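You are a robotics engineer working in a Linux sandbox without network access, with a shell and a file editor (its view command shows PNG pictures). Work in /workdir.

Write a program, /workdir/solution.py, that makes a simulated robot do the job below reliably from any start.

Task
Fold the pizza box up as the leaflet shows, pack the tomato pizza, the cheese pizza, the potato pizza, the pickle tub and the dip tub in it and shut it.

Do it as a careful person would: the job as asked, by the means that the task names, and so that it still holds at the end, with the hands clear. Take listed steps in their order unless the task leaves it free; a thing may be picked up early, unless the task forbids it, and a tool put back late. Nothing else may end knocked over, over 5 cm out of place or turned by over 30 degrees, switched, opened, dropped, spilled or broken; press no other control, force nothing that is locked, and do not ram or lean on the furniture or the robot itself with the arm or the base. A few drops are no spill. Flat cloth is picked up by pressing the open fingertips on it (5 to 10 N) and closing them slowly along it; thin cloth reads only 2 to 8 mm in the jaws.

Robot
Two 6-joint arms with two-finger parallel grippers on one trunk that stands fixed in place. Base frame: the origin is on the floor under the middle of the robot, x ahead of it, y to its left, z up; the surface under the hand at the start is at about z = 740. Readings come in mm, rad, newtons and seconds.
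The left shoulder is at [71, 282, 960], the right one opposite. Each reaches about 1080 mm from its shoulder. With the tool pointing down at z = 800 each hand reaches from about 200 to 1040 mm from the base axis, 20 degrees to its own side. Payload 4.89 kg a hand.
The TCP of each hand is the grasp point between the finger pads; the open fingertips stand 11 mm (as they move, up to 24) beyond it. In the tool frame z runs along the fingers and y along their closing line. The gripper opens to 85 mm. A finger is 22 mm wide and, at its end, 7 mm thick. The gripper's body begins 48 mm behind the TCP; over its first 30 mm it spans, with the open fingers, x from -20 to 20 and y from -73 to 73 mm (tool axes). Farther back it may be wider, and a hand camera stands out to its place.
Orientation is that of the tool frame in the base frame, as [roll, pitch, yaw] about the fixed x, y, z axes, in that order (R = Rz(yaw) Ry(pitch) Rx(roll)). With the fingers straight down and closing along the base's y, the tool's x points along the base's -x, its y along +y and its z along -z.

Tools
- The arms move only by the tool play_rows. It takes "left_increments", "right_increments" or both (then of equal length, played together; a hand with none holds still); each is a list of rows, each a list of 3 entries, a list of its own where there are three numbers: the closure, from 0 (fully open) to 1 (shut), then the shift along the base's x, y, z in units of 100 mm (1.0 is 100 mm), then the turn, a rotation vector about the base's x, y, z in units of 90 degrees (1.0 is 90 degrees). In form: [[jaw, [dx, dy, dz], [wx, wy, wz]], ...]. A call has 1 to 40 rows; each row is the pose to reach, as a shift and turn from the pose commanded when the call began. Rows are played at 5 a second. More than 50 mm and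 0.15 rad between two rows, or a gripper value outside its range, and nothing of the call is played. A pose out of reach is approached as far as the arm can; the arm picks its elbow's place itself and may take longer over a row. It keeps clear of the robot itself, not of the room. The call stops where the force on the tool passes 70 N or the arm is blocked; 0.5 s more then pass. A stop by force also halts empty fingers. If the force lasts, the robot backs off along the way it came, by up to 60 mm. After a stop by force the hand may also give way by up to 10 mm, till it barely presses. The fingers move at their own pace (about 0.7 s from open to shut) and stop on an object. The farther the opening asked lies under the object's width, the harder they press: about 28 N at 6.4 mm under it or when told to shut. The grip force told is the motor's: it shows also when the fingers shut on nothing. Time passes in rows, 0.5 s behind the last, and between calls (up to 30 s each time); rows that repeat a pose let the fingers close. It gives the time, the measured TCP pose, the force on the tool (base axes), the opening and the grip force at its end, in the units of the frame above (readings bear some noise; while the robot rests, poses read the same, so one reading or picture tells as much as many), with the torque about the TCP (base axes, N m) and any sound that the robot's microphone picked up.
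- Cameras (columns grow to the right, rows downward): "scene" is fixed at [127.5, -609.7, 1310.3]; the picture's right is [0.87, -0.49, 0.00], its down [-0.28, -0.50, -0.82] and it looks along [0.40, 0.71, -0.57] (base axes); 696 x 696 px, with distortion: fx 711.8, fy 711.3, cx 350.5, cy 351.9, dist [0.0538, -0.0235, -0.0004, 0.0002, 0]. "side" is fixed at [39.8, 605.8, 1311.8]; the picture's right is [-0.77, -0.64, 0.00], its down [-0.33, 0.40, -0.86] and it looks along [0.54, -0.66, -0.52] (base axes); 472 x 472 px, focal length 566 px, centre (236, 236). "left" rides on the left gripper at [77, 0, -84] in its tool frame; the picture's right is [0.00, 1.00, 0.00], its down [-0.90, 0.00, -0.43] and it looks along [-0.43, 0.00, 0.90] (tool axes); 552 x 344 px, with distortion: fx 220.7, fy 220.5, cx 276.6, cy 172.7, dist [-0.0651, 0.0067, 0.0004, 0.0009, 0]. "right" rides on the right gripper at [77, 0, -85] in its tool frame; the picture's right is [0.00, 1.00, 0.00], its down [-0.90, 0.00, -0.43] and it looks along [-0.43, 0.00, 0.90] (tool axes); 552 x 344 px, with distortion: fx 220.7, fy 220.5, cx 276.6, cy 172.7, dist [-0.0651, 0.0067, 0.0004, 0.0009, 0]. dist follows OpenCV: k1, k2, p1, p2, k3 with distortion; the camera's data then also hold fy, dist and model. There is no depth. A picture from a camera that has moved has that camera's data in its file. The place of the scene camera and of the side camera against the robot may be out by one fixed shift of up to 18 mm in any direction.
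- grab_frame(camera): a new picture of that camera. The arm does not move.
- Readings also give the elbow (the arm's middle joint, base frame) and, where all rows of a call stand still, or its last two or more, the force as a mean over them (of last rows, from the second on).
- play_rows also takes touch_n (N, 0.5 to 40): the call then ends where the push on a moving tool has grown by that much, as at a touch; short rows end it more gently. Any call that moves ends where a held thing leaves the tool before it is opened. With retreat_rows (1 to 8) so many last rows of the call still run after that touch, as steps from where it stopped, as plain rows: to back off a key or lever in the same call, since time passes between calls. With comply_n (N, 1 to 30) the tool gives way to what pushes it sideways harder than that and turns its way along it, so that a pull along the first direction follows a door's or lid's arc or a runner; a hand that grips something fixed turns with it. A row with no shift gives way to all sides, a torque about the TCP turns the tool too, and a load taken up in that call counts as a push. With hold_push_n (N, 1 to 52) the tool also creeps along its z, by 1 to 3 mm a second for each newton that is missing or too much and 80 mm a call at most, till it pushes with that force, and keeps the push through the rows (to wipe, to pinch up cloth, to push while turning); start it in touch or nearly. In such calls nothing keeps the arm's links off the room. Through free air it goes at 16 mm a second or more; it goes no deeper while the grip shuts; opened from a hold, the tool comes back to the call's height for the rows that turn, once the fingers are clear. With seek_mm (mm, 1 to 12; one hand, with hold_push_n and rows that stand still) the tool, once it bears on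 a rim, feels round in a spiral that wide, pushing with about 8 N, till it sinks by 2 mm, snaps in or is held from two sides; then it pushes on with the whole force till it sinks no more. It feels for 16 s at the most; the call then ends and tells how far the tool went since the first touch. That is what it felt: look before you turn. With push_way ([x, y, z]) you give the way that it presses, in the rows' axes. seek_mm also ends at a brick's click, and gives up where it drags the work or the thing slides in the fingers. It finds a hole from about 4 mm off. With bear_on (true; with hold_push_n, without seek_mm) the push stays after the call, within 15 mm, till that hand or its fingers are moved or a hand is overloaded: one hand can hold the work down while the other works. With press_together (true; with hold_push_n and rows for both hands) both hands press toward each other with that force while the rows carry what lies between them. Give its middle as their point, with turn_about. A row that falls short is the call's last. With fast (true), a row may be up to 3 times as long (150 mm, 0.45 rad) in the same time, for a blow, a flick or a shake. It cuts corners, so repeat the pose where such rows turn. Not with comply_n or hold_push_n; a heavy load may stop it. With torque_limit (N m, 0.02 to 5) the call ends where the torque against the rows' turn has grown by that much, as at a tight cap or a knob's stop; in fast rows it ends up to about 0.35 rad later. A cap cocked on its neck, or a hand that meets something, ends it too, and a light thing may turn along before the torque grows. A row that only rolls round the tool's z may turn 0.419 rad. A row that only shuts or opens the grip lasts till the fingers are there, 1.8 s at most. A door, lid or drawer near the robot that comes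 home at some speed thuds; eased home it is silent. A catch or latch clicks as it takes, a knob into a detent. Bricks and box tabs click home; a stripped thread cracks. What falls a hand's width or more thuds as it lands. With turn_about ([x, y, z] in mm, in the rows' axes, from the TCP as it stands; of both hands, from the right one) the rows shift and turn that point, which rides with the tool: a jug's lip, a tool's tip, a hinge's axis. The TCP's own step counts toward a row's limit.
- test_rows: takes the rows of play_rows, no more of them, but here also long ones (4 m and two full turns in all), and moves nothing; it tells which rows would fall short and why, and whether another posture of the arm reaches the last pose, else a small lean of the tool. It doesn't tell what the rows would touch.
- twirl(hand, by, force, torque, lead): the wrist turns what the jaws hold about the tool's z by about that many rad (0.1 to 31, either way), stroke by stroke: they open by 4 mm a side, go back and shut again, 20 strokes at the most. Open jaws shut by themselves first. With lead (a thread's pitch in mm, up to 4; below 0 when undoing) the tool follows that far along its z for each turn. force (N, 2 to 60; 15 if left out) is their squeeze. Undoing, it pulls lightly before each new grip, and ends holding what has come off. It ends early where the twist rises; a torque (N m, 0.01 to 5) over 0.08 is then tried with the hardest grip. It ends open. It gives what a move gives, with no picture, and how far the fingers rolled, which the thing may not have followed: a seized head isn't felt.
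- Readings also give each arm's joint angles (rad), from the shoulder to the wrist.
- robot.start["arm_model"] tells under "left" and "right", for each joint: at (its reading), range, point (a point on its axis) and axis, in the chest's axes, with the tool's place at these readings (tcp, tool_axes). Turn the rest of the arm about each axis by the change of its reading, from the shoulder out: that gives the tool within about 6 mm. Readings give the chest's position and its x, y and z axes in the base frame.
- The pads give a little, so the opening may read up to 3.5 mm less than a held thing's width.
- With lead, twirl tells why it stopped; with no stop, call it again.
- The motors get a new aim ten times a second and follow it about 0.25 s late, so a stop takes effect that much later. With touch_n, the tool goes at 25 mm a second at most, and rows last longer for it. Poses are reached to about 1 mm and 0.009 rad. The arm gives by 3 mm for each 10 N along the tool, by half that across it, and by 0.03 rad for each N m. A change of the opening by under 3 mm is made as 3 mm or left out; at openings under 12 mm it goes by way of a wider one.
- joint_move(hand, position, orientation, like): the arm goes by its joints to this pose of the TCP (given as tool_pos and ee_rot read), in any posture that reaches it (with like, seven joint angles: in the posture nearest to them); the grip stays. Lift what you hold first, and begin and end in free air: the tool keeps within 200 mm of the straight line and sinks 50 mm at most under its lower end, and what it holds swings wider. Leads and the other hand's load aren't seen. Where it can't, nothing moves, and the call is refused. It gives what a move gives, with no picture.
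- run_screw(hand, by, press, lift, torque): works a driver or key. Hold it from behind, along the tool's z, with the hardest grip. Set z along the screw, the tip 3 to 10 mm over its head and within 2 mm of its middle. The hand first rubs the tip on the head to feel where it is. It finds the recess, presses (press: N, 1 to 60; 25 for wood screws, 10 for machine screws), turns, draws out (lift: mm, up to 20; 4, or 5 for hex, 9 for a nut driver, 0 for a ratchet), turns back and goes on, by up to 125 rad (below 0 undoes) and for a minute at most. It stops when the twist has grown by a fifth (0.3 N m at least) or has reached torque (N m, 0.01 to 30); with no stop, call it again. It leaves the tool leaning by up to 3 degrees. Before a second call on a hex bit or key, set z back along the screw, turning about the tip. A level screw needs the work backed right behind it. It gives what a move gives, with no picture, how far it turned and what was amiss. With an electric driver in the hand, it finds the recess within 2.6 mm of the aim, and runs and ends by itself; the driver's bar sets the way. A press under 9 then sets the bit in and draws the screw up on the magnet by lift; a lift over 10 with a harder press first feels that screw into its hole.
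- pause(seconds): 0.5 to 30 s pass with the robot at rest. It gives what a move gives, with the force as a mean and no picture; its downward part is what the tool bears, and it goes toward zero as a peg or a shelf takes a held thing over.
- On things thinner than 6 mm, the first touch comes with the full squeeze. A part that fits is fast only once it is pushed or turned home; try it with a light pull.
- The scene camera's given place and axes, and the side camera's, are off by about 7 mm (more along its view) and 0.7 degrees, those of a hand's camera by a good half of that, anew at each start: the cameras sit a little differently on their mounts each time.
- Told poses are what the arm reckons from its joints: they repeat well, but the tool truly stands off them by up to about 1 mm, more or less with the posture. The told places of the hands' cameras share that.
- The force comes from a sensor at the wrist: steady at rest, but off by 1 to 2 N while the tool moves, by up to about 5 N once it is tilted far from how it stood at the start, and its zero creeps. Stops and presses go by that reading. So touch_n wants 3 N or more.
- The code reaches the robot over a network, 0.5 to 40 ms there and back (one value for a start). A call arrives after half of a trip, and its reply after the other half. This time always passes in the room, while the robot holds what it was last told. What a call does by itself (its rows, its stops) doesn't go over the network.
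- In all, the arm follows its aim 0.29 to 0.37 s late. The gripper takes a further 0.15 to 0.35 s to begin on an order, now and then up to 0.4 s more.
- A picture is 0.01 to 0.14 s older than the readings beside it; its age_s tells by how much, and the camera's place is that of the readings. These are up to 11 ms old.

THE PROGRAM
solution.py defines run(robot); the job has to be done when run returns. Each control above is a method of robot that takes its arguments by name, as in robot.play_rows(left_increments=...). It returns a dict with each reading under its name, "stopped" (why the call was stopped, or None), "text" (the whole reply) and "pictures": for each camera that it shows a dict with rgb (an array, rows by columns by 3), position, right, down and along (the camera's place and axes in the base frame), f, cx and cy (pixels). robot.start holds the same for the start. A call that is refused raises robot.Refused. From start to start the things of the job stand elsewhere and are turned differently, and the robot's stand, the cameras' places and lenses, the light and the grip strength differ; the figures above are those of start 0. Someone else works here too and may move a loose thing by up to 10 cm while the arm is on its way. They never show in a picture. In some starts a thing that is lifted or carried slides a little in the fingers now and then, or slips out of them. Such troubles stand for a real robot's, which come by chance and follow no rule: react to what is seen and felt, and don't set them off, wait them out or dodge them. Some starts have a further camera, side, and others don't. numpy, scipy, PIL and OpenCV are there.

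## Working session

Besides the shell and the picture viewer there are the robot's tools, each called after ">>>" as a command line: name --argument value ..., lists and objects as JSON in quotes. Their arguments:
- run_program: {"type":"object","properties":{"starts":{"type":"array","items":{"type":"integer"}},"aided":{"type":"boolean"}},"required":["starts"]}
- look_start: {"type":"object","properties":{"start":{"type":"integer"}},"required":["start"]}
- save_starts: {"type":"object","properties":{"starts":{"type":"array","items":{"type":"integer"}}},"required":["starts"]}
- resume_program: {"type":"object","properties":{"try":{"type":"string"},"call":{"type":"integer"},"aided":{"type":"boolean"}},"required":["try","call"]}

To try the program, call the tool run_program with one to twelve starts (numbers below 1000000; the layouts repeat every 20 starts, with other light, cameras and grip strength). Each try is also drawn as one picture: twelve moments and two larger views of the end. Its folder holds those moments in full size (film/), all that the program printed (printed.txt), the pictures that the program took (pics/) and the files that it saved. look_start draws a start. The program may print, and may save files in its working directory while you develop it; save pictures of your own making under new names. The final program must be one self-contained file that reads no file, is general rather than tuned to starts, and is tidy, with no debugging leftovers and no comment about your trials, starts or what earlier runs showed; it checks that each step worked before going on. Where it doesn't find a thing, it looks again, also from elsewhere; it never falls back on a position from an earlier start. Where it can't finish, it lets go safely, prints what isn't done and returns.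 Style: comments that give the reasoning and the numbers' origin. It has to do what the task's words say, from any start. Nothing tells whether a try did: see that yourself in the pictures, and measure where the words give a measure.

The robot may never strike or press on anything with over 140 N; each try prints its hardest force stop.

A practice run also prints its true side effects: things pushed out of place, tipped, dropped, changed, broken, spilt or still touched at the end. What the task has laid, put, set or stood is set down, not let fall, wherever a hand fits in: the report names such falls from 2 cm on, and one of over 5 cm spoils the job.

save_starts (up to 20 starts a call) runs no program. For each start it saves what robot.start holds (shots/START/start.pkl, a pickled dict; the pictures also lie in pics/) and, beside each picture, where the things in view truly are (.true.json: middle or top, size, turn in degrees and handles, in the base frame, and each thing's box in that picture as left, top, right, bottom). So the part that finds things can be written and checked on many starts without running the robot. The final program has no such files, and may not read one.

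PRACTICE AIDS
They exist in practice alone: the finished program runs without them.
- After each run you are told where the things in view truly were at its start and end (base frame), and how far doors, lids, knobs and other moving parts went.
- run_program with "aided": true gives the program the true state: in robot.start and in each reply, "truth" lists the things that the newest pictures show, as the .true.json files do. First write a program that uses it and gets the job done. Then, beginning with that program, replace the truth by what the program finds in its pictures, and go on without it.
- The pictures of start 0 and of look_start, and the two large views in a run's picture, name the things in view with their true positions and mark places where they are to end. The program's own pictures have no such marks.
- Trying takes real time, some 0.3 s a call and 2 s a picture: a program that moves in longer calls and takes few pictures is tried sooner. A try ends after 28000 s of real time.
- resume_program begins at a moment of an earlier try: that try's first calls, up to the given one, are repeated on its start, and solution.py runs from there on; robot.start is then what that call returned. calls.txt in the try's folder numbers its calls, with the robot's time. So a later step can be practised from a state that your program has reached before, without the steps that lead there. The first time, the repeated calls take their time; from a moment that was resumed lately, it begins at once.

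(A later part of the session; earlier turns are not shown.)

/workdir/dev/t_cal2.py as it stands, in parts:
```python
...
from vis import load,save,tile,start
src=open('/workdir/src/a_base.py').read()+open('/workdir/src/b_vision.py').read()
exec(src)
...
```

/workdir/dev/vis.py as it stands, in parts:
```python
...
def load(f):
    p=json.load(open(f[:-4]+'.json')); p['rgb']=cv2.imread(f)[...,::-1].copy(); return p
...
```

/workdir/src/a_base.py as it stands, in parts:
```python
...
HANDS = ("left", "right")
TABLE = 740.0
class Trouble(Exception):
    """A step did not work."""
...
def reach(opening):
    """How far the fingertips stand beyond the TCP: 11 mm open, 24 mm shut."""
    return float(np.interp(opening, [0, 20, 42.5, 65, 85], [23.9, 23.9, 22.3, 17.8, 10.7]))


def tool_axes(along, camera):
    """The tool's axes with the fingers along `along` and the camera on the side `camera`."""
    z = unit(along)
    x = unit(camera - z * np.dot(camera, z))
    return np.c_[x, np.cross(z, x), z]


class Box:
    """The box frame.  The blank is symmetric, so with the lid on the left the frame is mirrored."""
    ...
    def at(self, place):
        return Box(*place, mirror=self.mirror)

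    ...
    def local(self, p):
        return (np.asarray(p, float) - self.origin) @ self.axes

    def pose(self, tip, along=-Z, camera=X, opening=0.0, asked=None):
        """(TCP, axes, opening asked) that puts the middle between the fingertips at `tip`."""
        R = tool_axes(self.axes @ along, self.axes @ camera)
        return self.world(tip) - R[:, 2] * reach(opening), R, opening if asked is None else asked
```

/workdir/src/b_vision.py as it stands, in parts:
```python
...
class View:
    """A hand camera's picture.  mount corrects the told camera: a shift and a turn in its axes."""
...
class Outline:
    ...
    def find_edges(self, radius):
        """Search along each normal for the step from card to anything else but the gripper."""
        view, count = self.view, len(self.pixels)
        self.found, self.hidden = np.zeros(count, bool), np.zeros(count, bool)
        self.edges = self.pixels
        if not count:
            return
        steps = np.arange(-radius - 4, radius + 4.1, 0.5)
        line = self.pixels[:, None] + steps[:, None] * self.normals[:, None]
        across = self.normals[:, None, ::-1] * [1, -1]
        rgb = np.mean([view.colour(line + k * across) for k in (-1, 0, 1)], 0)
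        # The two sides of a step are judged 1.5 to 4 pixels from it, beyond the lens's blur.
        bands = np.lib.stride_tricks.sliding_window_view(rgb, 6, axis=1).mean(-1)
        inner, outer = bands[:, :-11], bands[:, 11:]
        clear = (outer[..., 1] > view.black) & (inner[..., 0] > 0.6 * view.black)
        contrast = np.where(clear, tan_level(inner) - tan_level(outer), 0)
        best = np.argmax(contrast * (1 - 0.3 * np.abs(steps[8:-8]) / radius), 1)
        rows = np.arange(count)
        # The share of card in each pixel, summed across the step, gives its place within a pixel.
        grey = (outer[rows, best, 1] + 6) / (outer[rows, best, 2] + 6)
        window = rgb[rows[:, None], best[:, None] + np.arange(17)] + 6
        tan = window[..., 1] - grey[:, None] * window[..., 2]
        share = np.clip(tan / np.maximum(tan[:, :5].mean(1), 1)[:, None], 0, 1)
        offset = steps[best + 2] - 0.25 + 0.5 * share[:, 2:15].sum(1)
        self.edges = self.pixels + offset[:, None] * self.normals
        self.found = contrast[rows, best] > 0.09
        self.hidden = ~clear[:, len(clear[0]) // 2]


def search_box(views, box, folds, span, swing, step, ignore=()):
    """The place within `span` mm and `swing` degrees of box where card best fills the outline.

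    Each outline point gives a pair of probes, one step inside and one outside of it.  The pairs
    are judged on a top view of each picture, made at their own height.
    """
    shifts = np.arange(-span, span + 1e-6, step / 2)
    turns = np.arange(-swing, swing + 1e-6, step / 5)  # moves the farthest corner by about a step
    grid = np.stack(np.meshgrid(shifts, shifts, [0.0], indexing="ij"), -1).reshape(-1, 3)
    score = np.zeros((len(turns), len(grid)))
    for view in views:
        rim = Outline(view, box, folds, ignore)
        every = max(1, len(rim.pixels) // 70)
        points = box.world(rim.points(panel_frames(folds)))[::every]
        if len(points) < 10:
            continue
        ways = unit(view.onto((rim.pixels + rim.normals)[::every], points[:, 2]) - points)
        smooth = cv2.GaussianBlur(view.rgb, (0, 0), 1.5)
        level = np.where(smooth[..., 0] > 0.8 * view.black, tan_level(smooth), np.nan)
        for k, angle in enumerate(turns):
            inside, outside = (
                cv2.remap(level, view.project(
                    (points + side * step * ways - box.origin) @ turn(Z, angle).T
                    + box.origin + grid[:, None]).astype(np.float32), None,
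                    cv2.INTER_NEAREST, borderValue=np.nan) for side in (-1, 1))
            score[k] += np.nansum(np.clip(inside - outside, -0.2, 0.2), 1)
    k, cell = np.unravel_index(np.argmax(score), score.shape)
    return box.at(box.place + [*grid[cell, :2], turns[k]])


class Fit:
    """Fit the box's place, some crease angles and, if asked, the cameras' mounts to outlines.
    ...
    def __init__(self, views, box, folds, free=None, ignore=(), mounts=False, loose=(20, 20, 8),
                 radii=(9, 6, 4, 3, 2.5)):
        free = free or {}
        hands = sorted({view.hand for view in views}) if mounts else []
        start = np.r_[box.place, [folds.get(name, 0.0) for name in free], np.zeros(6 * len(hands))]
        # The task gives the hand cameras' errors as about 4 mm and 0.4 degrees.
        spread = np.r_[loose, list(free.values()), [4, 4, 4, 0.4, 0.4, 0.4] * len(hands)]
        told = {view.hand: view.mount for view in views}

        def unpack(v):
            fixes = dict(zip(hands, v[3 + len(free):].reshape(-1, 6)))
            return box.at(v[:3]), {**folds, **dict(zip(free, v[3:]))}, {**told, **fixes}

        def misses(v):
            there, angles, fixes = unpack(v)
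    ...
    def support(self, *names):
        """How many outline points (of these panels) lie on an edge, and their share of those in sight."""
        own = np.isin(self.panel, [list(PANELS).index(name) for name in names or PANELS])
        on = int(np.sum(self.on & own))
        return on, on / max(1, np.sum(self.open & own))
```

```bash
cd /workdir; for s in 6 1 4; do echo == $s; cut -c1-230 runs/025_start$s/printed.txt | head -60; done; echo; cut -c1-230 runs/027_start6/printed.txt
```

```text
== 6
  load 0.3 -0.3 n 21.4 fz -0.6 r 0.1 up 0.5
SHORT right [7.3 1.2 3.3]
  load 0.3 -0.3 n 21.2 fz 0.2 r 0.1 up 0.5
SHORT right [7.  1.  4.2]
  load 0.3 -0.3 n 20.6 fz 1.4 r -0.2 up 0.5
  lifted 7.8 [-7.8  0.4  3.2]
  brace [ 4.7  1.3 44.2]
SHORT right [3.5 0.7 8.2]
over [-65.2  52.   25.9] [-6.8 -0.4 14.3] lbear=-20 lfear=-20 lside=144 box [509.0, 21.0, 741.0]-170.0 65
rest [-129.6   90.5   89.9] [ 0.1 -0.2 -0.3] lbear=-18 lfear=-18 lside=88 box [509.0, 21.0, 741.0]-170.0 87
  brace [-10.   -1.3  41.7]
  load -1.0 0.0 n 22.0 fz 2.2 r -1.1 up 0.1
  lifted 19.1 [19.1  2.3 18.6]
  brace [-2.5  0.8 46.9]
over [64.  52.4 23.3] [14.6  2.4 13.7] lfear=-18 lside=88 rbear=-28 rfear=-28 rside=148 box [510.0, 21.0, 741.0]-170.0 141
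rest [129.9  90.1  90. ] [ 0.1  0.1 -0.3] lfear=-18 lside=88 rbear=-30 rfear=-30 rside=91 box [510.0, 21.0, 741.0]-170.0 164
ear rest [44.8 91.9 89.6] [-0.4  0.2 -0.3] lfear=-18 lside=88 rbear=89 rfear=-30 rside=86 box [510.0, 21.0, 741.0]-170.0 185
ear rest [-44.4  92.3  89.7] [-0.6  0.  -0.4] lbear=88 lfear=-18 lside=82 rbear=89 rfear=-30 rside=86 box [510.0, 21.0, 741.0]-170.0 208
SHORT left [ -3.9  -0.2 -18.9]
ear rest [ 44.6 -91.8  90.3] [0.2 0.3 0.4] lbear=88 lside=82 rbear=89 rfear=89 rside=86 box [508.0, 22.0, 741.0]-170.0 245
ear rest [-44.7 -92.   90.3] [-0.6 -0.3 -0.1] lbear=88 lfear=89 lside=83 rbear=89 rfear=89 rside=86 box [508.0, 22.0, 741.0]-170.0 268
  load -1.3 -0.3 n 8.9 fz 1.5 r -1.8 up 0.4
  swung 6.9 [-6.9 -1.  -1.7]
swung [ -90.7 -124.3   85.8] [-6.9 -0.8 -0.9] fwall=66 iwall=5 lbear=88 lfear=89 lside=83 rbear=89 rside=86 wtop=6 box [508.0, 22.0, 741.0]-170.0 297
roll 48 [ -0.3 -74.3  89.4] [-0.2 -0.7  4. ] fwall=91 iwall=13 lbear=88 lfear=93 lside=83 rbear=89 rside=86 wtop=26 box [508.0, 22.0, 741.0]-170.0 324
roll 88 [  0.1 -60.4  63.5] [-0.9  0.7  5. ] fwall=91 iwall=13 lbear=88 lfear=98 lside=84 rbear=89 rfear=95 wtop=63 box [508.0, 23.0, 741.0]-170.0 330
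roll 128 [ -0.2 -52.9  39.5] [-1.3  0.9  4.7] fwall=91 iwall=19 lbear=88 lfear=94 lside=90 rbear=89 rfear=94 wtop=97 box [508.0, 23.0, 741.0]-170.0 336
roll 160 [  0.1 -59.4  22.7] [-0.5  3.3  4.9] fwall=91 iwall=53 lbear=88 lfear=92 lside=90 rbear=89 rfear=92 wtop=98 box [508.0, 23.0, 741.0]-170.0 342
SHORT left [ 1.4 -8.6  3.1]
roll 184 [ -0.2 -65.3  21.7] [-0.7 23.5  5.3] fwall=89 iwall=62 lbear=88 lfear=90 lside=90 rbear=89 rfear=90 wtop=97 box [509.0, 24.0, 741.0]-169.0 349
SHORT left [  2.  -11.    3.5]
push [ -0.3 -68.6  22.1] [-1.3 30.5  4.3] fwall=89 iwall=63 lbear=88 lfear=90 lside=90 rbear=89 rfear=90 wtop=96 box [509.0, 27.0, 741.0]-169.0 355
free [  0.3 -99.8 129.5] [0.6 0.4 0.7] fwall=51 iwall=33 lbear=88 lfear=89 lside=88 rbear=89 rside=90 wtop=55 box [509.0, 27.0, 741.0]-169.0 363
== 1
  load -0.3 0.1 n 20.0 fz -0.1 r -0.3 up 0.4
SHORT right [7.4 0.7 3.1]
  load -0.3 0.1 n 19.8 fz 0.5 r -0.4 up 0.4
SHORT right [7.4 0.7 3.9]
  load -0.3 0.1 n 19.3 fz 2.7 r -0.4 up 0.4
SHORT right [5.9 0.3 5.9]
  lifted 12.3 [-12.3  -0.6   9. ]
  brace [ 3.9  0.6 43.3]
SHORT right [ 4.5  0.3 10. ]
over [-64.5  52.1  24.5] [-8.6 -0.  18.9] lbear=-23 lfear=-23 lside=146 box [446.0, 108.0, 741.0]-176.0 59
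rest [-129.9   89.9   89.6] [ 0.7  0.  -1.4] lbear=-34 lfear=-34 lside=92 box [446.0, 108.0, 741.0]-176.0 84
  brace [-9.1  2.6 42.7]
  load -0.3 0.1 n 20.1 fz 0.4 r -0.5 up 0.5
  load -0.3 0.1 n 20.9 fz 3.1 r -0.7 up 0.5
  load -0.3 0.1 n 20.8 fz 2.9 r -0.7 up 0.5
  lifted 18.5 [18.5  4.7 16.3]
  brace [-5.9 -2.1 45.4]
  brace [ 0.2  0.1 46.2]
SHORT right [-4.2 -0.5  8. ]
over [63.8 52.1 22.5] [16.1  5.6 22.9] lfear=-34 lside=92 rbear=-32 rfear=-32 rside=149 box [446.0, 108.0, 741.0]-175.0 150
rest [130.   89.8  89.4] [-0.2  0.  -0.3] lfear=-34 lside=92 rbear=-39 rfear=-39 rside=93 box [447.0, 108.0, 741.0]-175.0 173
ear rest [45.  92.2 90.2] [ 0.5  0.5 -1. ] lfear=-34 lside=92 rbear=89 rfear=-39 rside=87 box [447.0, 108.0, 741.0]-175.0 193
ear rest [-44.6  91.9  89.8] [ 0.2  0.3 -1.2] lbear=91 lfear=-34 lside=86 rbear=89 rfear=-39 rside=87 box [445.0, 108.0, 741.0]-176.0 215
SHORT left [ -3.6  -0.8 -16.5]
ear rest [ 44.2 -91.7  90.2] [0.2 0.5 0.3] lbear=90 lside=86 rbear=89 rfear=90 rside=88 box [445.0, 109.0, 741.0]-176.0 252
ear rest [-45.1 -92.5  90.7] [ 0.2 -0.1 -0.2] lbear=90 lfear=90 lside=87 rbear=89 rfear=90 rside=88 box [445.0, 109.0, 741.0]-176.0 275
  load 0.6 0.6 n 8.7 fz 0.2 r 0.1 up -0.1
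  swung 0.2 [-0.2 -0.1 -0.5]
swung [ -90.2 -123.2   87.3] [0.  0.3 0. ] lbear=90 lfear=90 lside=87 rbear=89 rside=88 box [445.0, 109.0, 741.0]-175.0 301
  load -0.6 0.3 n 7.2 fz 0.1 r -1.6 up 0.0
  load -0.6 0.3 n 7.1 fz 0.1 r -1.9 up 0.0
  load -0.6 0.3 n 7.4 fz -0.3 r -2.3 up 0.2
  swung 6.1 [-6.1 -1.6 -0.4]
swung [ -90.  -123.8   87.2] [-6.1 -1.3 -0.2] fwall=67 iwall=4 lbear=90 lfear=90 lside=87 rbear=89 rside=88 wtop=6 box [444.0, 110.0, 741.0]-175.0 337
roll 48 [ -0.4 -75.3  90. ] [-0.7 -1.7  4.3] fwall=90 iwall=13 lbear=90 lfear=90 lside=87 rbear=89 rside=88 wtop=25 box [444.0, 110.0, 741.0]-175.0 364
roll 88 [ -0.4 -60.4  63.1] [-0.8 -0.2  3.1] fwall=90 iwall=13 lbear=90 lfear=92 lside=88 rbear=89 rfear=90 wtop=64 box [444.0, 110.0, 741.0]-175.0 370
roll 128 [ -0.5 -53.2  39.8] [-0.4  0.1  7.4] fwall=90 iwall=19 lbear=90 lfear=91 lside=90 rbear=89 rfear=90 wtop=98 box [444.0, 110.0, 741.0]-175.0 376
roll 160 [ -0.4 -59.5  23. ] [-0.6  3.7  4.7] fwall=90 iwall=54 lbear=90 lfear=90 lside=90 rbear=89 rfear=90 wtop=98 box [444.0, 110.0, 741.0]-175.0 381
SHORT left [ 1.3 -8.2  3.5]
roll 184 [ -0.7 -65.6  22.1] [ 0.9 23.2  7.2] fwall=89 iwall=62 lbear=90 lfear=90 lside=90 rbear=89 rfear=90 wtop=97 box [445.0, 111.0, 741.0]-175.0 388
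SHORT left [  1.7 -10.4   3.6]
push [ -1.  -69.   22.2] [ 0.3 32.4  5.9] fwall=89 iwall=64 lbear=90 lfear=90 lside=90 rbear=89 rfear=90 wtop=96 box [445.0, 114.0, 741.0]-175.0 395
free [  -0.1 -100.3  130.4] [-0.2  0.2  0.2] fwall=51 iwall=33 lbear=90 lfear=89 lside=90 rbear=89 rside=90 wtop=55 box [445.0, 114.0, 741.0]-175.0 406
== 4
  load -0.8 0.0 n 21.4 fz 0.0 r -0.7 up 0.5
SHORT right [7.5 0.3 3.1]
  load -0.8 0.0 n 20.3 fz 0.8 r -0.7 up 0.3
SHORT right [7.4 0.2 3.7]
  load -0.8 0.0 n 19.9 fz 3.6 r -0.8 up 0.2
  lifted 0.1 [-0.1 -0.1 -0.4]
SHORT right [7.5 0.3 3.2]
  load -0.7 -0.2 n 21.2 fz 0.7 r -0.6 up 1.3
SHORT right [7.4 0.2 4. ]
  load -0.7 -0.2 n 20.1 fz 2.9 r -0.7 up 0.4
  lifted 7.4 [-7.4  0.   3.3]
  brace [ 1.7  1.7 43.2]
over [-66.2  52.3  26.7] [-8.2  1.7 11.2] lbear=-16 lfear=-16 lside=143 box [573.0, 73.0, 741.0]-179.0 103
rest [-129.6   90.5   89.8] [ 0.6  0.4 -0.3] lbear=-12 lfear=-12 lside=86 box [573.0, 73.0, 741.0]-179.0 128
  brace [-6.9 -0.6 41. ]
  brace [-10.7  -0.7  42.6]
  load -0.3 0.1 n 20.4 fz 3.9 r -0.4 up 0.9
  load -0.3 0.1 n 21.5 fz 1.6 r -0.5 up 1.0
SHORT right [-5.5 -0.2  6. ]
  lifted 16.8 [16.8  3.9 16.2]
  brace [-3.6 -0.5 45.2]
over [65.6 52.  25.6] [12.6  1.6 12.4] lfear=-12 lside=86 rbear=-20 rfear=-20 rside=144 box [573.0, 73.0, 741.0]-179.0 190
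rest [130.5  90.1  90. ] [ 0.1 -0.1  0. ] lfear=-12 lside=86 rbear=-15 rfear=-15 rside=87 box [573.0, 73.0, 741.0]-179.0 213
ear rest [44.4 92.4 90.4] [ 0.4  0.3 -0.1] lfear=-12 lside=86 rbear=89 rfear=-15 rside=82 box [573.0, 73.0, 741.0]-179.0 233
ear rest [-44.8  92.8  90.4] [ 0.5  0.1 -0.4] lbear=88 lfear=-12 lside=82 rbear=89 rfear=-15 rside=82 box [573.0, 73.0, 741.0]-179.0 257
SHORT left [ -4.7  -0.5 -19.6]
ear rest [ 45.1 -92.5  90.5] [ 0.5  0.3 -0.6] lbear=88 lside=82 rbear=89 rfear=90 rside=83 box [572.0, 74.0, 741.0]-178.0 298
ear rest [-44.1 -92.   90.8] [ 0.3  0.1 -0.5] lbear=88 lfear=90 lside=82 rbear=89 rfear=90 rside=83 box [572.0, 74.0, 741.0]-178.0 321
  load -3.8 0.7 n 8.6 fz 1.3 r -4.5 up -0.2
  swung -0.0 [ 0.   0.5 -0.3]
swung [ -85.5 -123.1   86.7] [ 0.1  0.7 -0.3] lbear=88 lfear=90 lside=82 rbear=89 rside=83 box [572.0, 74.0, 741.0]-178.0 353
  load -5.0 0.6 n 9.1 fz 1.9 r -5.6 up 0.0
  swung -0.1 [ 0.1 -0.2  0.3]
swung [ -84.7 -123.4   87. ] [0.  0.1 0.1] lbear=88 lfear=90 lside=81 rbear=89 rside=83 box [571.0, 74.0, 741.0]-178.0 385
  load -6.2 0.7 n 8.8 fz 1.5 r -7.2 up -0.2
  swung 7.8 [-7.8 -1.2 -0.1]
swung [ -86.1 -124.    86.8] [-7.7 -0.9 -0.6] fwall=68 iwall=4 lbear=88 lfear=90 lside=81 rbear=89 rside=83 wtop=5 box [571.0, 75.0, 741.0]-177.0 419
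roll 48 [  0.3 -75.2  89.3] [ 0.4 -1.3  3.1] fwall=92 iwall=13 lbear=88 lfear=102 lside=81 rbear=89 rside=83 wtop=23 box [571.0, 75.0, 741.0]-177.0 445
roll 88 [  0.2 -61.   64. ] [-0.2 -0.6  5.5] fwall=92 iwall=15 lbear=88 lfear=103 lside=83 rbear=89 rfear=104 wtop=60 box [571.0, 75.0, 741.0]-177.0 452
SHORT left [ 0.6  2.6 16.6]
roll 128 [ -0.8 -57.5  53.8] [  7.3 -13.5  39. ] fwall=92 iwall=41 lbear=88 lfear=102 lside=84 rbear=89 rfear=103 wtop=53 box [571.0, 75.0, 741.0]-177.0 458
roll 160 [  0.5 -59.9  22.2] [-0.1  3.2  3.6] fwall=88 iwall=92 lbear=88 lfear=89 lside=87 rbear=89 rfear=89 wtop=65 box [571.0, 75.0, 741.0]-177.0 464
roll 184 [  0.7 -71.5  17.7] [ 0.3  6.1 -0.1] fwall=90 iwall=110 lbear=88 lfear=90 lside=88 rbear=89 rfear=90 wtop=68 box [571.0, 75.0, 741.0]-177.0 471
push [  0.7 -74.   17.8] [-1.8 18.8 -0.1] fwall=90 iwall=112 lbear=88 lfear=90 lside=88 rbear=89 rfear=90 wtop=68 box [572.0, 76.0, 741.0]-177.0 478
free [   0.3 -100.   129.9] [ 0.3  0.4 -0.5] fwall=51 iwall=60 lbear=88 lfear=88 lside=86 rbear=88 rside=88 wtop=36 box [572.0, 76.0, 741.0]-177.0 489

  brace [  1.5 -12.7  48.6]
60 [ -0.1 -50.7  10.9] [-1.4  3.3  3.7] fwall=91 iwall=52 lbear=88 lfear=92 lside=90 rbear=89 rfear=92 wtop=98 box [508.0, 22.0, 741.0]-170.0 12
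78 [  0.1 -57.3   8.9] [ 0.2 20.   3.8] fwall=89 iwall=63 lbear=88 lfear=90 lside=90 rbear=89 rfear=90 wtop=97 box [508.0, 22.0, 741.0]-170.0 16
90 [  0.  -64.8  11.2] [ 1.5 22.2  6.2] fwall=89 iwall=89 lbear=88 lfear=90 lside=90 rbear=89 rfear=90 wtop=79 box [508.0, 23.0, 741.0]-169.0 20
[  1.2 -13.5  48.3]
100 [ -0.4 -73.2  10.9] [-1.  17.8  4.6] fwall=90 iwall=106 lbear=88 lfear=90 lside=90 rbear=89 rfear=90 wtop=75 box [508.0, 23.0, 741.0]-169.0 24
SHORT left [  1.9 -10.2   0.5]
108 [ -0.1 -73.4  10.8] [ 0.2 32.2  2.7] fwall=90 iwall=104 lbear=88 lfear=90 lside=90 rbear=89 rfear=90 wtop=76 box [508.0, 23.0, 741.0]-169.0 27
[  1.3 -15.   47.8]
SHORT left [  2.  -10.    5.2]
seat [ -0.3 -73.7  10.5] [ 1.6 30.8 12.1] fwall=90 iwall=102 lbear=88 lfear=90 lside=90 rbear=89 rfear=90 wtop=78 box [508.0, 23.0, 741.0]-169.0 31
free [  0.3 -90.1 127.3] [-1.   1.  -0.2] fwall=90 iwall=99 lbear=88 lfear=90 lside=90 rbear=89 rside=90 wtop=80 box [509.0, 23.0, 741.0]-169.0 38
```

```bash
cd /workdir
python - <<'E'
import json,glob,numpy as np
for s in range(20):
    T={}
    for k in (s,s+20,s+40,s+60):
        for f in glob.glob(f'shots/{k}/pics/*.true.json'):
            for t in json.load(open(f))['things']: T.setdefault(t['name'],t)
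    c=np.array(T['pizza box']['centre'][:2]); yaw=T['pizza box']['yaw']; tgt=0 if abs(yaw)<90 else 180
    d=(tgt-yaw+180)%360-180; ny=yaw+np.clip(d,-25,25)
    def B(y):
        a=np.radians(y); M=np.array([[np.cos(a),-np.sin(a)],[np.sin(a),np.cos(a)]])
        if tgt==0: M[:,0]*=-1
        return M
    far=c+B(yaw)@[-150,0]; r=[np.hypot(far[0]-60,far[1]-y) for y in (420,-420)]
    out=''
    for n in ('tomato pizza','cheese pizza','potato pizza','pickle tub','dip tub'):
        p=np.array(T[n]['centre'][:2]); q=(p-c)@B(ny); out+=' %s(%d,%d|%d,%d|%d)'%(n[:2],*p,*q,min(np.hypot(p[0]-60,p[1]-y) for y in (420,-420)))
    print(s,c.astype(int),int(yaw),'reach %d %d'%tuple(r),out)
print([ (n,t.get('size')) for n,t in T.items() if 'box' not in n])
E
```

```text
0 [463  76] 148 reach 678 674  to(693,111|-224,-62|704) ch(654,22|-196,30|715) po(672,-62|-224,111|709) pi(717,243|-231,-196|680) di(600,-226|-172,283|573)
1 [446 108] -175 reach 613 761  to(715,140|-269,-31|712) ch(709,32|-263,76|756) po(713,-93|-267,201|730) pi(677,241|-231,-132|642) di(715,-184|-268,292|696)
2 [527 181] -173 reach 654 873  to(766,62|-238,119|791) ch(736,246|-209,-64|698) po(774,-49|-246,230|804) pi(722,147|-195,34|716) di(645,-249|-117,430|609)
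3 [550 -67] 174 reach 813 722  to(810,116|-260,-183|809) ch(818,-146|-268,78|806) po(691,-403|-141,336|631) pi(789,-29|-239,-38|827) di(799,-314|-249,246|746)
4 [573  74] -179 reach 746 828  to(774,33|-201,41|812) ch(790,-258|-216,332|747) po(772,156|-199,-81|759) pi(729,255|-156,-180|689) di(765,-143|-191,217|757)
5 [507  94] -165 reach 657 809  to(696,180|-189,-85|679) ch(676,277|-169,-182|632) po(772,-50|-265,144|802) pi(744,32|-237,62|786) di(745,-145|-237,239|738)
6 [509  21] -170 reach 703 757  to(765,108|-256,-86|770) ch(728,-128|-218,149|729) po(749,-263|-239,284|706) pi(718,-27|-209,48|766) di(611,-397|-101,418|551)
7 [486 135] -156 reach 605 834  to(719,156|-233,-20|709) ch(759,45|-273,90|793) po(760,-153|-273,288|749) pi(747,258|-261,-122|705) di(684,-278|-197,413|639)
8 [503 153] 175 reach 655 815  to(727,132|-224,20|726) ch(672,30|-169,122|725) po(696,-85|-193,237|718) pi(732,279|-228,-126|686) di(702,-190|-199,343|681)
9 [501 154] 171 reach 656 806  to(749,274|-247,-120|704) ch(762,-55|-261,208|791) po(711,175|-210,-21|695) pi(723,94|-222,59|738) di(668,-258|-167,412|629)
10 [441  62] 163 reach 660 683  to(674,168|-233,-106|663) ch(676,74|-235,-12|706) po(710,-73|-269,134|736) pi(763,280|-322,-218|716) di(590,-176|-149,237|583)
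11 [424 160] 7 reach 566 788  to(699,132|-275,-28|700) ch(646,26|-222,-134|706) po(597,-68|-173,-228|642) pi(720,227|-296,67|687) di(650,-208|-226,-368|626)
12 [580  45] 167 reach 781 793  to(831,68|-251,-23|847) ch(799,-13|-219,57|843) po(813,-101|-233,145|817) pi(802,156|-222,-111|787) di(726,-241|-146,286|689)
13 [459 -48] 159 reach 750 625  to(697,52|-238,-100|735) ch(726,-78|-267,29|748) po(694,-168|-235,119|682) pi(696,156|-236,-204|688) di(603,-250|-144,201|568)
14 [473  56] 167 reach 686 712  to(705,110|-232,-54|715) ch(724,-20|-251,75|775) po(654,-103|-181,158|673) pi(649,231|-175,-175|618) di(622,-209|-149,265|600)
15 [532 122] 159 reach 705 782  to(729,100|-197,21|741) ch(713,-89|-181,210|732) po(754,-239|-222,361|717) pi(754,218|-222,-96|722) di(791,-134|-259,255|784)
16 [473   3] 175 reach 708 695  to(749,117|-276,-114|752) ch(781,-15|-308,17|826) po(751,-121|-278,123|752) pi(793,213|-320,-210|761) di(774,-252|-301,254|733)
17 [539 -31] 151 reach 804 687  to(762,76|-214,-122|781) ch(772,-31|-232,-16|811) po(756,-135|-223,88|752) pi(700,183|-145,-224|682) di(662,-303|-141,262|613)
18 [425  13] -172 reach 642 685  to(654,37|-229,-23|706) ch(772,215|-347,-201|740) po(660,-104|-234,117|678) pi(670,165|-245,-151|661) di(665,-192|-239,205|646)
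19 [526  68] -172 reach 698 797  to(735,172|-209,-103|719) ch(799,72|-273,-3|816) po(797,-24|-271,92|836) pi(748,293|-222,-224|699) di(741,-189|-214,257|719)
[('tomato pizza', [58.0, 58.0, 20.0]), ('cheese pizza', [58.0, 58.0, 20.0]), ('potato pizza', [58.0, 58.0, 20.0]), ('pickle tub', [44.0, 44.0, 21.0]), ('dip tub', [44.0, 44.0, 21.0]), ('small croquette', [67.0, 46.0, 30.0]), ('sauce tub', [50.0, 50.0, 30.0])]
```

```bash
cd /workdir; python - <<'E'
s=open('src/b_vision.py').read()
s=s.replace('''        # The task gives the hand cameras' errors as about 4 mm and 0.4 degrees.
        spread = np.r_[loose, list(free.values()), [4, 4, 4, 0.4, 0.4, 0.4] * len(hands)]''','''        # The task gives the hand cameras' errors as about 4 mm (more along the view), 0.4 degrees.
        spread = np.r_[loose, list(free.values()), [4, 4, 8, 0.4, 0.4, 0.4] * len(hands)]''')
s=s.replace('''    """The place within `span` mm and `swing` degrees of box where card best fills the outline.

    Each outline point gives a pair of probes, one step inside and one outside of it.  The pairs
    are judged on a top view of each picture, made at their own height.
    """''','''    """(score, box) within `span` mm and `swing` degrees where card best fills the outline.

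    Each outline point gives a pair of probes, one `step` inside and one outside of it.
    """''')
s=s.replace("    return box.at(box.place + [*grid[cell, :2], turns[k]])","    return score[k, cell], box.at(box.place + [*grid[cell, :2], turns[k]])")
s=s.replace("offset = steps[best + 2] - 0.25 + 0.5","offset = steps[best + 2] - 0.1 + 0.5")
open('src/b_vision.py','w').write(s)
E
cat > src/d_arms.py <<'E'

# ------------------------------------------------------------------ moving the arms

SAME = (None, None, None)  # a waypoint that repeats the one before it: 0.2 s of waiting


class Arms:
    """Turns waypoints (TCP, axes, opening; None keeps the last value) into rows."""

    def __init__(self, robot):
        self.robot, self.reply, self.aim = robot, robot.start, {}
        for hand in HANDS:
            opening = self.opening(hand)
            self.aim[hand] = (None, None, 0.0 if opening < 12 else min(opening, 85.0))
            self.sync(hand)

    def measured(self, hand):
        axes = Rotation.from_euler("xyz", self.reply[hand + "_ee_rot"]).as_matrix()
        return np.array(self.reply[hand + "_tool_pos"], float), axes

    def opening(self, hand):
        return self.reply[hand + "_width"]

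    def force(self, hand):
        return np.array(self.reply[hand + "_ft_force"], float)

    def tip(self, hand):
        position, axes = self.measured(hand)
        return position + axes[:, 2] * reach(self.opening(hand))

    def sync(self, hand):
        """Rows count from the pose last commanded; after a stop, that is where the hand is."""
        self.aim[hand] = (*self.measured(hand), self.aim[hand][2])

    def rows(self, paths, step, swing):
        """Poses for each hand, at most `step` mm and `swing` degrees apart."""
        rows = {hand: [self.aim[hand]] for hand in paths}
        for k in range(max(map(len, paths.values()))):
            legs = {}
            for hand, path in paths.items():
                old = rows[hand][-1]
                way = tuple(path[k]) + SAME if k < len(path) else SAME
                p, R, w = (b if a is None else a for a, b in zip(way, old))
                legs[hand] = old, p - old[0], Rotation.from_matrix(R @ old[1].T).as_rotvec(), w - old[2]
            count = int(np.ceil(max(max(np.linalg.norm(dp) / step, np.degrees(np.linalg.norm(dr)) / swing)
                                    for _, dp, dr, _ in legs.values()))) or 1
            for hand, ((p, R, w), dp, dr, dw) in legs.items():
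                rows[hand] += [(p + u * dp, Rotation.from_rotvec(u * dr).as_matrix() @ R, w + u * dw)
                               for u in (np.arange(count) + 1) / count]
        return {hand: poses[1:] for hand, poses in rows.items()}

    def increments(self, rows):
        return {hand + "_increments": [
            [float(np.clip(1 - w / 85, 0, 1)), ((p - self.aim[hand][0]) / 100).tolist(),
             (Rotation.from_matrix(R @ self.aim[hand][1].T).as_rotvec() / (np.pi / 2)).tolist()]
            for p, R, w in poses] for hand, poses in rows.items()}

    def move(self, paths, step=45.0, swing=8.0, **options):
        """Play the paths together.  Returns "touch" or "lost" if that ended them, else None."""
        rows = self.rows(paths, step, swing)
        for first in range(0, len(next(iter(rows.values()))), 40):
            part = {hand: poses[first:first + 40] for hand, poses in rows.items()}
            try:
                self.reply = self.robot.play_rows(**self.increments(part), **options)
            except self.robot.Refused as refusal:
                raise Trouble(f"a move was refused: {refusal}")
            self.aim.update({hand: poses[-1] for hand, poses in part.items()})
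            stopped = self.reply["stopped"] or ""
            short = "out of reach" in self.reply["text"]
            if stopped or short or "hold_push_n" in options:
                for hand in paths:
                    self.sync(hand)
            if "as much" in stopped:
                return "touch"
            if "held thing" in stopped:
                return "lost"
            if stopped or short:
                raise Trouble(f"a move stopped: {stopped or 'out of reach'}")
        return None

    def go(self, hand, *path, **options):
        return self.move({hand: path}, **options)

    def pause(self, seconds):
        self.reply = self.robot.pause(seconds=seconds)

E
cat > src/e_job.py <<'E'

# ------------------------------------------------------------------ the job

DOWN = tool_axes(-Z, -X)  # fingers down, camera on the robot's side


def side_of(hand):
    return 1 if hand == "left" else -1


def other(hand):
    return HANDS[1 - HANDS.index(hand)]


class Hands:
    """What both hands do again and again: look, hold the box, let go."""

    def __init__(self, robot):
        self.robot, self.arms = robot, Arms(robot)
        self.mounts = {hand: np.zeros(6) for hand in HANDS}
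        self.box, self.folds = None, {}
        self.front = self.lid = self.holder = None

    def view(self, hand):
        return View(self.robot.grab_frame(camera=hand)["pictures"][hand], hand, self.mounts[hand])

    def end(self, hand):
        """The sign of box y at this hand's end of the box."""
        return 1 if hand == self.lid else -1

    def tip(self, hand):
        return self.box.local(self.arms.tip(hand))

    def force(self, hand):
        return self.arms.force(hand) @ self.box.axes

    def find_blank(self):
        """Search the table from above; if the blank is not there, from two other places."""
        for x, y in ((430, 190), (560, 190), (430, 380)):
            self.arms.move({h: [(np.array([x, side_of(h) * y, TABLE + 330]), DOWN, 85.0)] for h in HANDS})
            views = [self.view(hand) for hand in HANDS]
            # It is 550 mm long, so it lies roughly along the table's edge, either way round.
            _, box = max((search_box(views, Box(x + 50, 0, yaw), {}, 260, 48, 20) for yaw in (0, 180)),
                         key=lambda found: found[0])
            _, box = search_box(views, box, {}, 24, 5, 8)
            fit = Fit(views, box, {}, mounts=True)
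            count, share = fit.support()
            if count > 120 and share > 0.7:
                self.box = fit.box
                self.front, self.lid = HANDS[::-1] if box.mirror else HANDS
                return views
        raise Trouble("the blank was not found")

    def survey(self):
        """Find the blank, then calibrate both cameras on it.

        Seen with the tool turned a quarter either way, a camera's shift on its mount moves the
        blank in opposite ways, which tells it apart from the blank's own place.
        """
        views = self.find_blank()
        for camera, x, inset, z in ((1, 0, 0, 220), (0, 30, 10, 140), (-1, 0, -45, 200)):
            self.arms.move({hand: [self.box.pose(
                (x, 95 + self.end(hand) * (175 - inset), z),
                camera=camera * self.end(hand) * Y if camera else X, opening=85.0)] for hand in HANDS})
            views += [self.view(hand) for hand in HANDS]
        fit = Fit(views, self.box, {}, mounts=True)
        if fit.support()[1] < 0.75:
            raise Trouble("the pictures of the blank do not agree")
        self.box, self.mounts = fit.box, fit.mounts

E
cat > build.sh <<'E'
#!/bin/bash
# usage: build.sh [extra files appended for development]
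cd /workdir; cat src/[a-y]_*.py "$@" > solution.py; python -m py_compile solution.py && wc -l solution.py
E
chmod +x build.sh
cat > dev/r_items.py <<'E'
import json,time
def run(robot):
    j=Hands(robot); a=j.arms; T={}; grab=robot.grab_frame; log=[]
    def view(h,tag=''):
        r=grab(camera=h); log.append((tag,h,{t['name']:t['centre'] for t in r['truth']}))
        for t in r['truth']: T[t['name']]=t
        return View(r['pictures'][h],h,j.mounts[h])
    j.view=view; t=time.process_time()
    j.survey(); print(np.round(j.box.place,1),T['pizza box']['centre'],T['pizza box']['yaw'],round(time.process_time()-t,1),a.reply['t'])
    a.move({h:[(np.array([600,60+side_of(h)*220,1000.]),DOWN,85.)] for h in HANDS})
    for h in HANDS: view(h,'search')
    for n in ('tomato pizza','cheese pizza','potato pizza','pickle tub','dip tub'):
        if n not in T: print('no',n); continue
        c=T[n]['centre']; h='left' if c[1]>0 else 'right'; o=other(h)
        a.go(o,(np.array([520,side_of(o)*400,1000.]),DOWN))
        P=lambda z:(np.array([c[0],c[1],TABLE+z+reach(85)]),DOWN,85.)
        a.go(h,(a.aim[h][0]*[1,1,0]+Z*940,),P(190),P(110)); view(h,n+' 110')
        if T[n]['centre']!=c: print('moved',n,c,T[n]['centre']); c=T[n]['centre']; a.go(h,P(110)); view(h,n+' 110')
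        a.go(h,P(40)); view(h,n+' 40')
        if T[n]['centre']!=c: print('moved late',n,c,T[n]['centre'])
    a.go(h,P(190))
    json.dump({'log':log,'mounts':{h:list(m) for h,m in j.mounts.items()},'box':list(j.box.place)},open('log.json','w'))
E
./build.sh dev/r_items.py; cat > dev/t_find.py <<'E'
import sys,json,time; sys.path.insert(0,'/workdir/dev')
from vis import load
exec(open('/workdir/src/a_base.py').read()+open('/workdir/src/b_vision.py').read())
for s in (0,27,11,65,2):
    T=json.load(open(f'/workdir/runs/042_start{s}/box.json'))
    views=[View(load(f'/workdir/runs/042_start{s}/pics/{f}.png'),f[4:],np.zeros(6)) for f in ('002_left','003_right')]
    t=time.time(); R=[search_box(views, Box(480, 0, yaw), {}, 260, 48, 20) for yaw in (0, 180)]
    _,b=max(R,key=lambda r:r[0]); _,b2=search_box(views,b,{},24,5,8); f=Fit(views,b2,{},mounts=True)
    print(T['centre'],T['yaw'],[round(r[0],1) for r in R],b.place,b2.place,f.box.place.round(1),f.support(),round(time.time()-t,1))
E
python dev/t_find.py
```

```text
541 solution.py
[463.0, 76.0, 741.0] 148.0 [np.float64(24.2), np.float64(27.3)] [460.  80. 152.] [460.   76.  148.6] [461.5  75.9 148.5] (428, np.float64(0.9976689976689976)) 6.2
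[486.0, 135.0, 741.0] -156.0 [np.float64(25.6), np.float64(30.2)] [490. 130. 204.] [486.  134.  203.8] [487.  133.5 203.8] (416, np.float64(0.983451536643026)) 6.1
[424.0, 160.0, 741.0] 7.0 [np.float64(25.5), np.float64(13.6)] [430. 160.   8.] [426.  156.    7.8] [425.8 156.4   7.2] (382, np.float64(1.0)) 5.2
[507.0, 94.0, 741.0] -165.0 [np.float64(28.1), np.float64(31.4)] [510. 100. 196.] [510.   92.  195.8] [510.3  93.4 195.1] (468, np.float64(0.9936305732484076)) 6.6
[527.0, 181.0, 741.0] -173.0 [np.float64(26.9), np.float64(31.0)] [520. 180. 188.] [524.  184.  187.8] [526.2 185.3 187.3] (457, np.float64(0.9913232104121475)) 6.6
```

```bash
cd /workdir; python - <<'E'
s=open('src/e_job.py').read()
a=s.index("            _, box = max((search_box(views, Box(x + 50"); b=s.index("            count, share = fit.support()")
s=s[:a]+'''            fits = []
            for yaw in (0, 180):
                box = search_box(views, Box(x + 50, 0, yaw), {}, 260, 48, 20)
                fits.append(Fit(views, search_box(views, box, {}, 24, 5, 8), {}, mounts=True))
            fit = max(fits, key=Fit.support)
'''+s[b:]
s=s.replace("HANDS[::-1] if box.mirror else HANDS","HANDS[::-1] if fit.box.mirror else HANDS")
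open('src/e_job.py','w').write(s)
s=open('src/b_vision.py').read()
s=s.replace('"""(score, box) within `span` mm and `swing` degrees where card best fills the outline.','"""The box\'s place, within `span` mm and `swing` degrees, where card best fills the outline.')
s=s.replace("    return score[k, cell], box.at(","    return box.at(")
# mounts are priors around zero, so start every self-calibration from them
open('src/b_vision.py','w').write(s)
E
./build.sh dev/r_items.py
```

```text
542 solution.py
```

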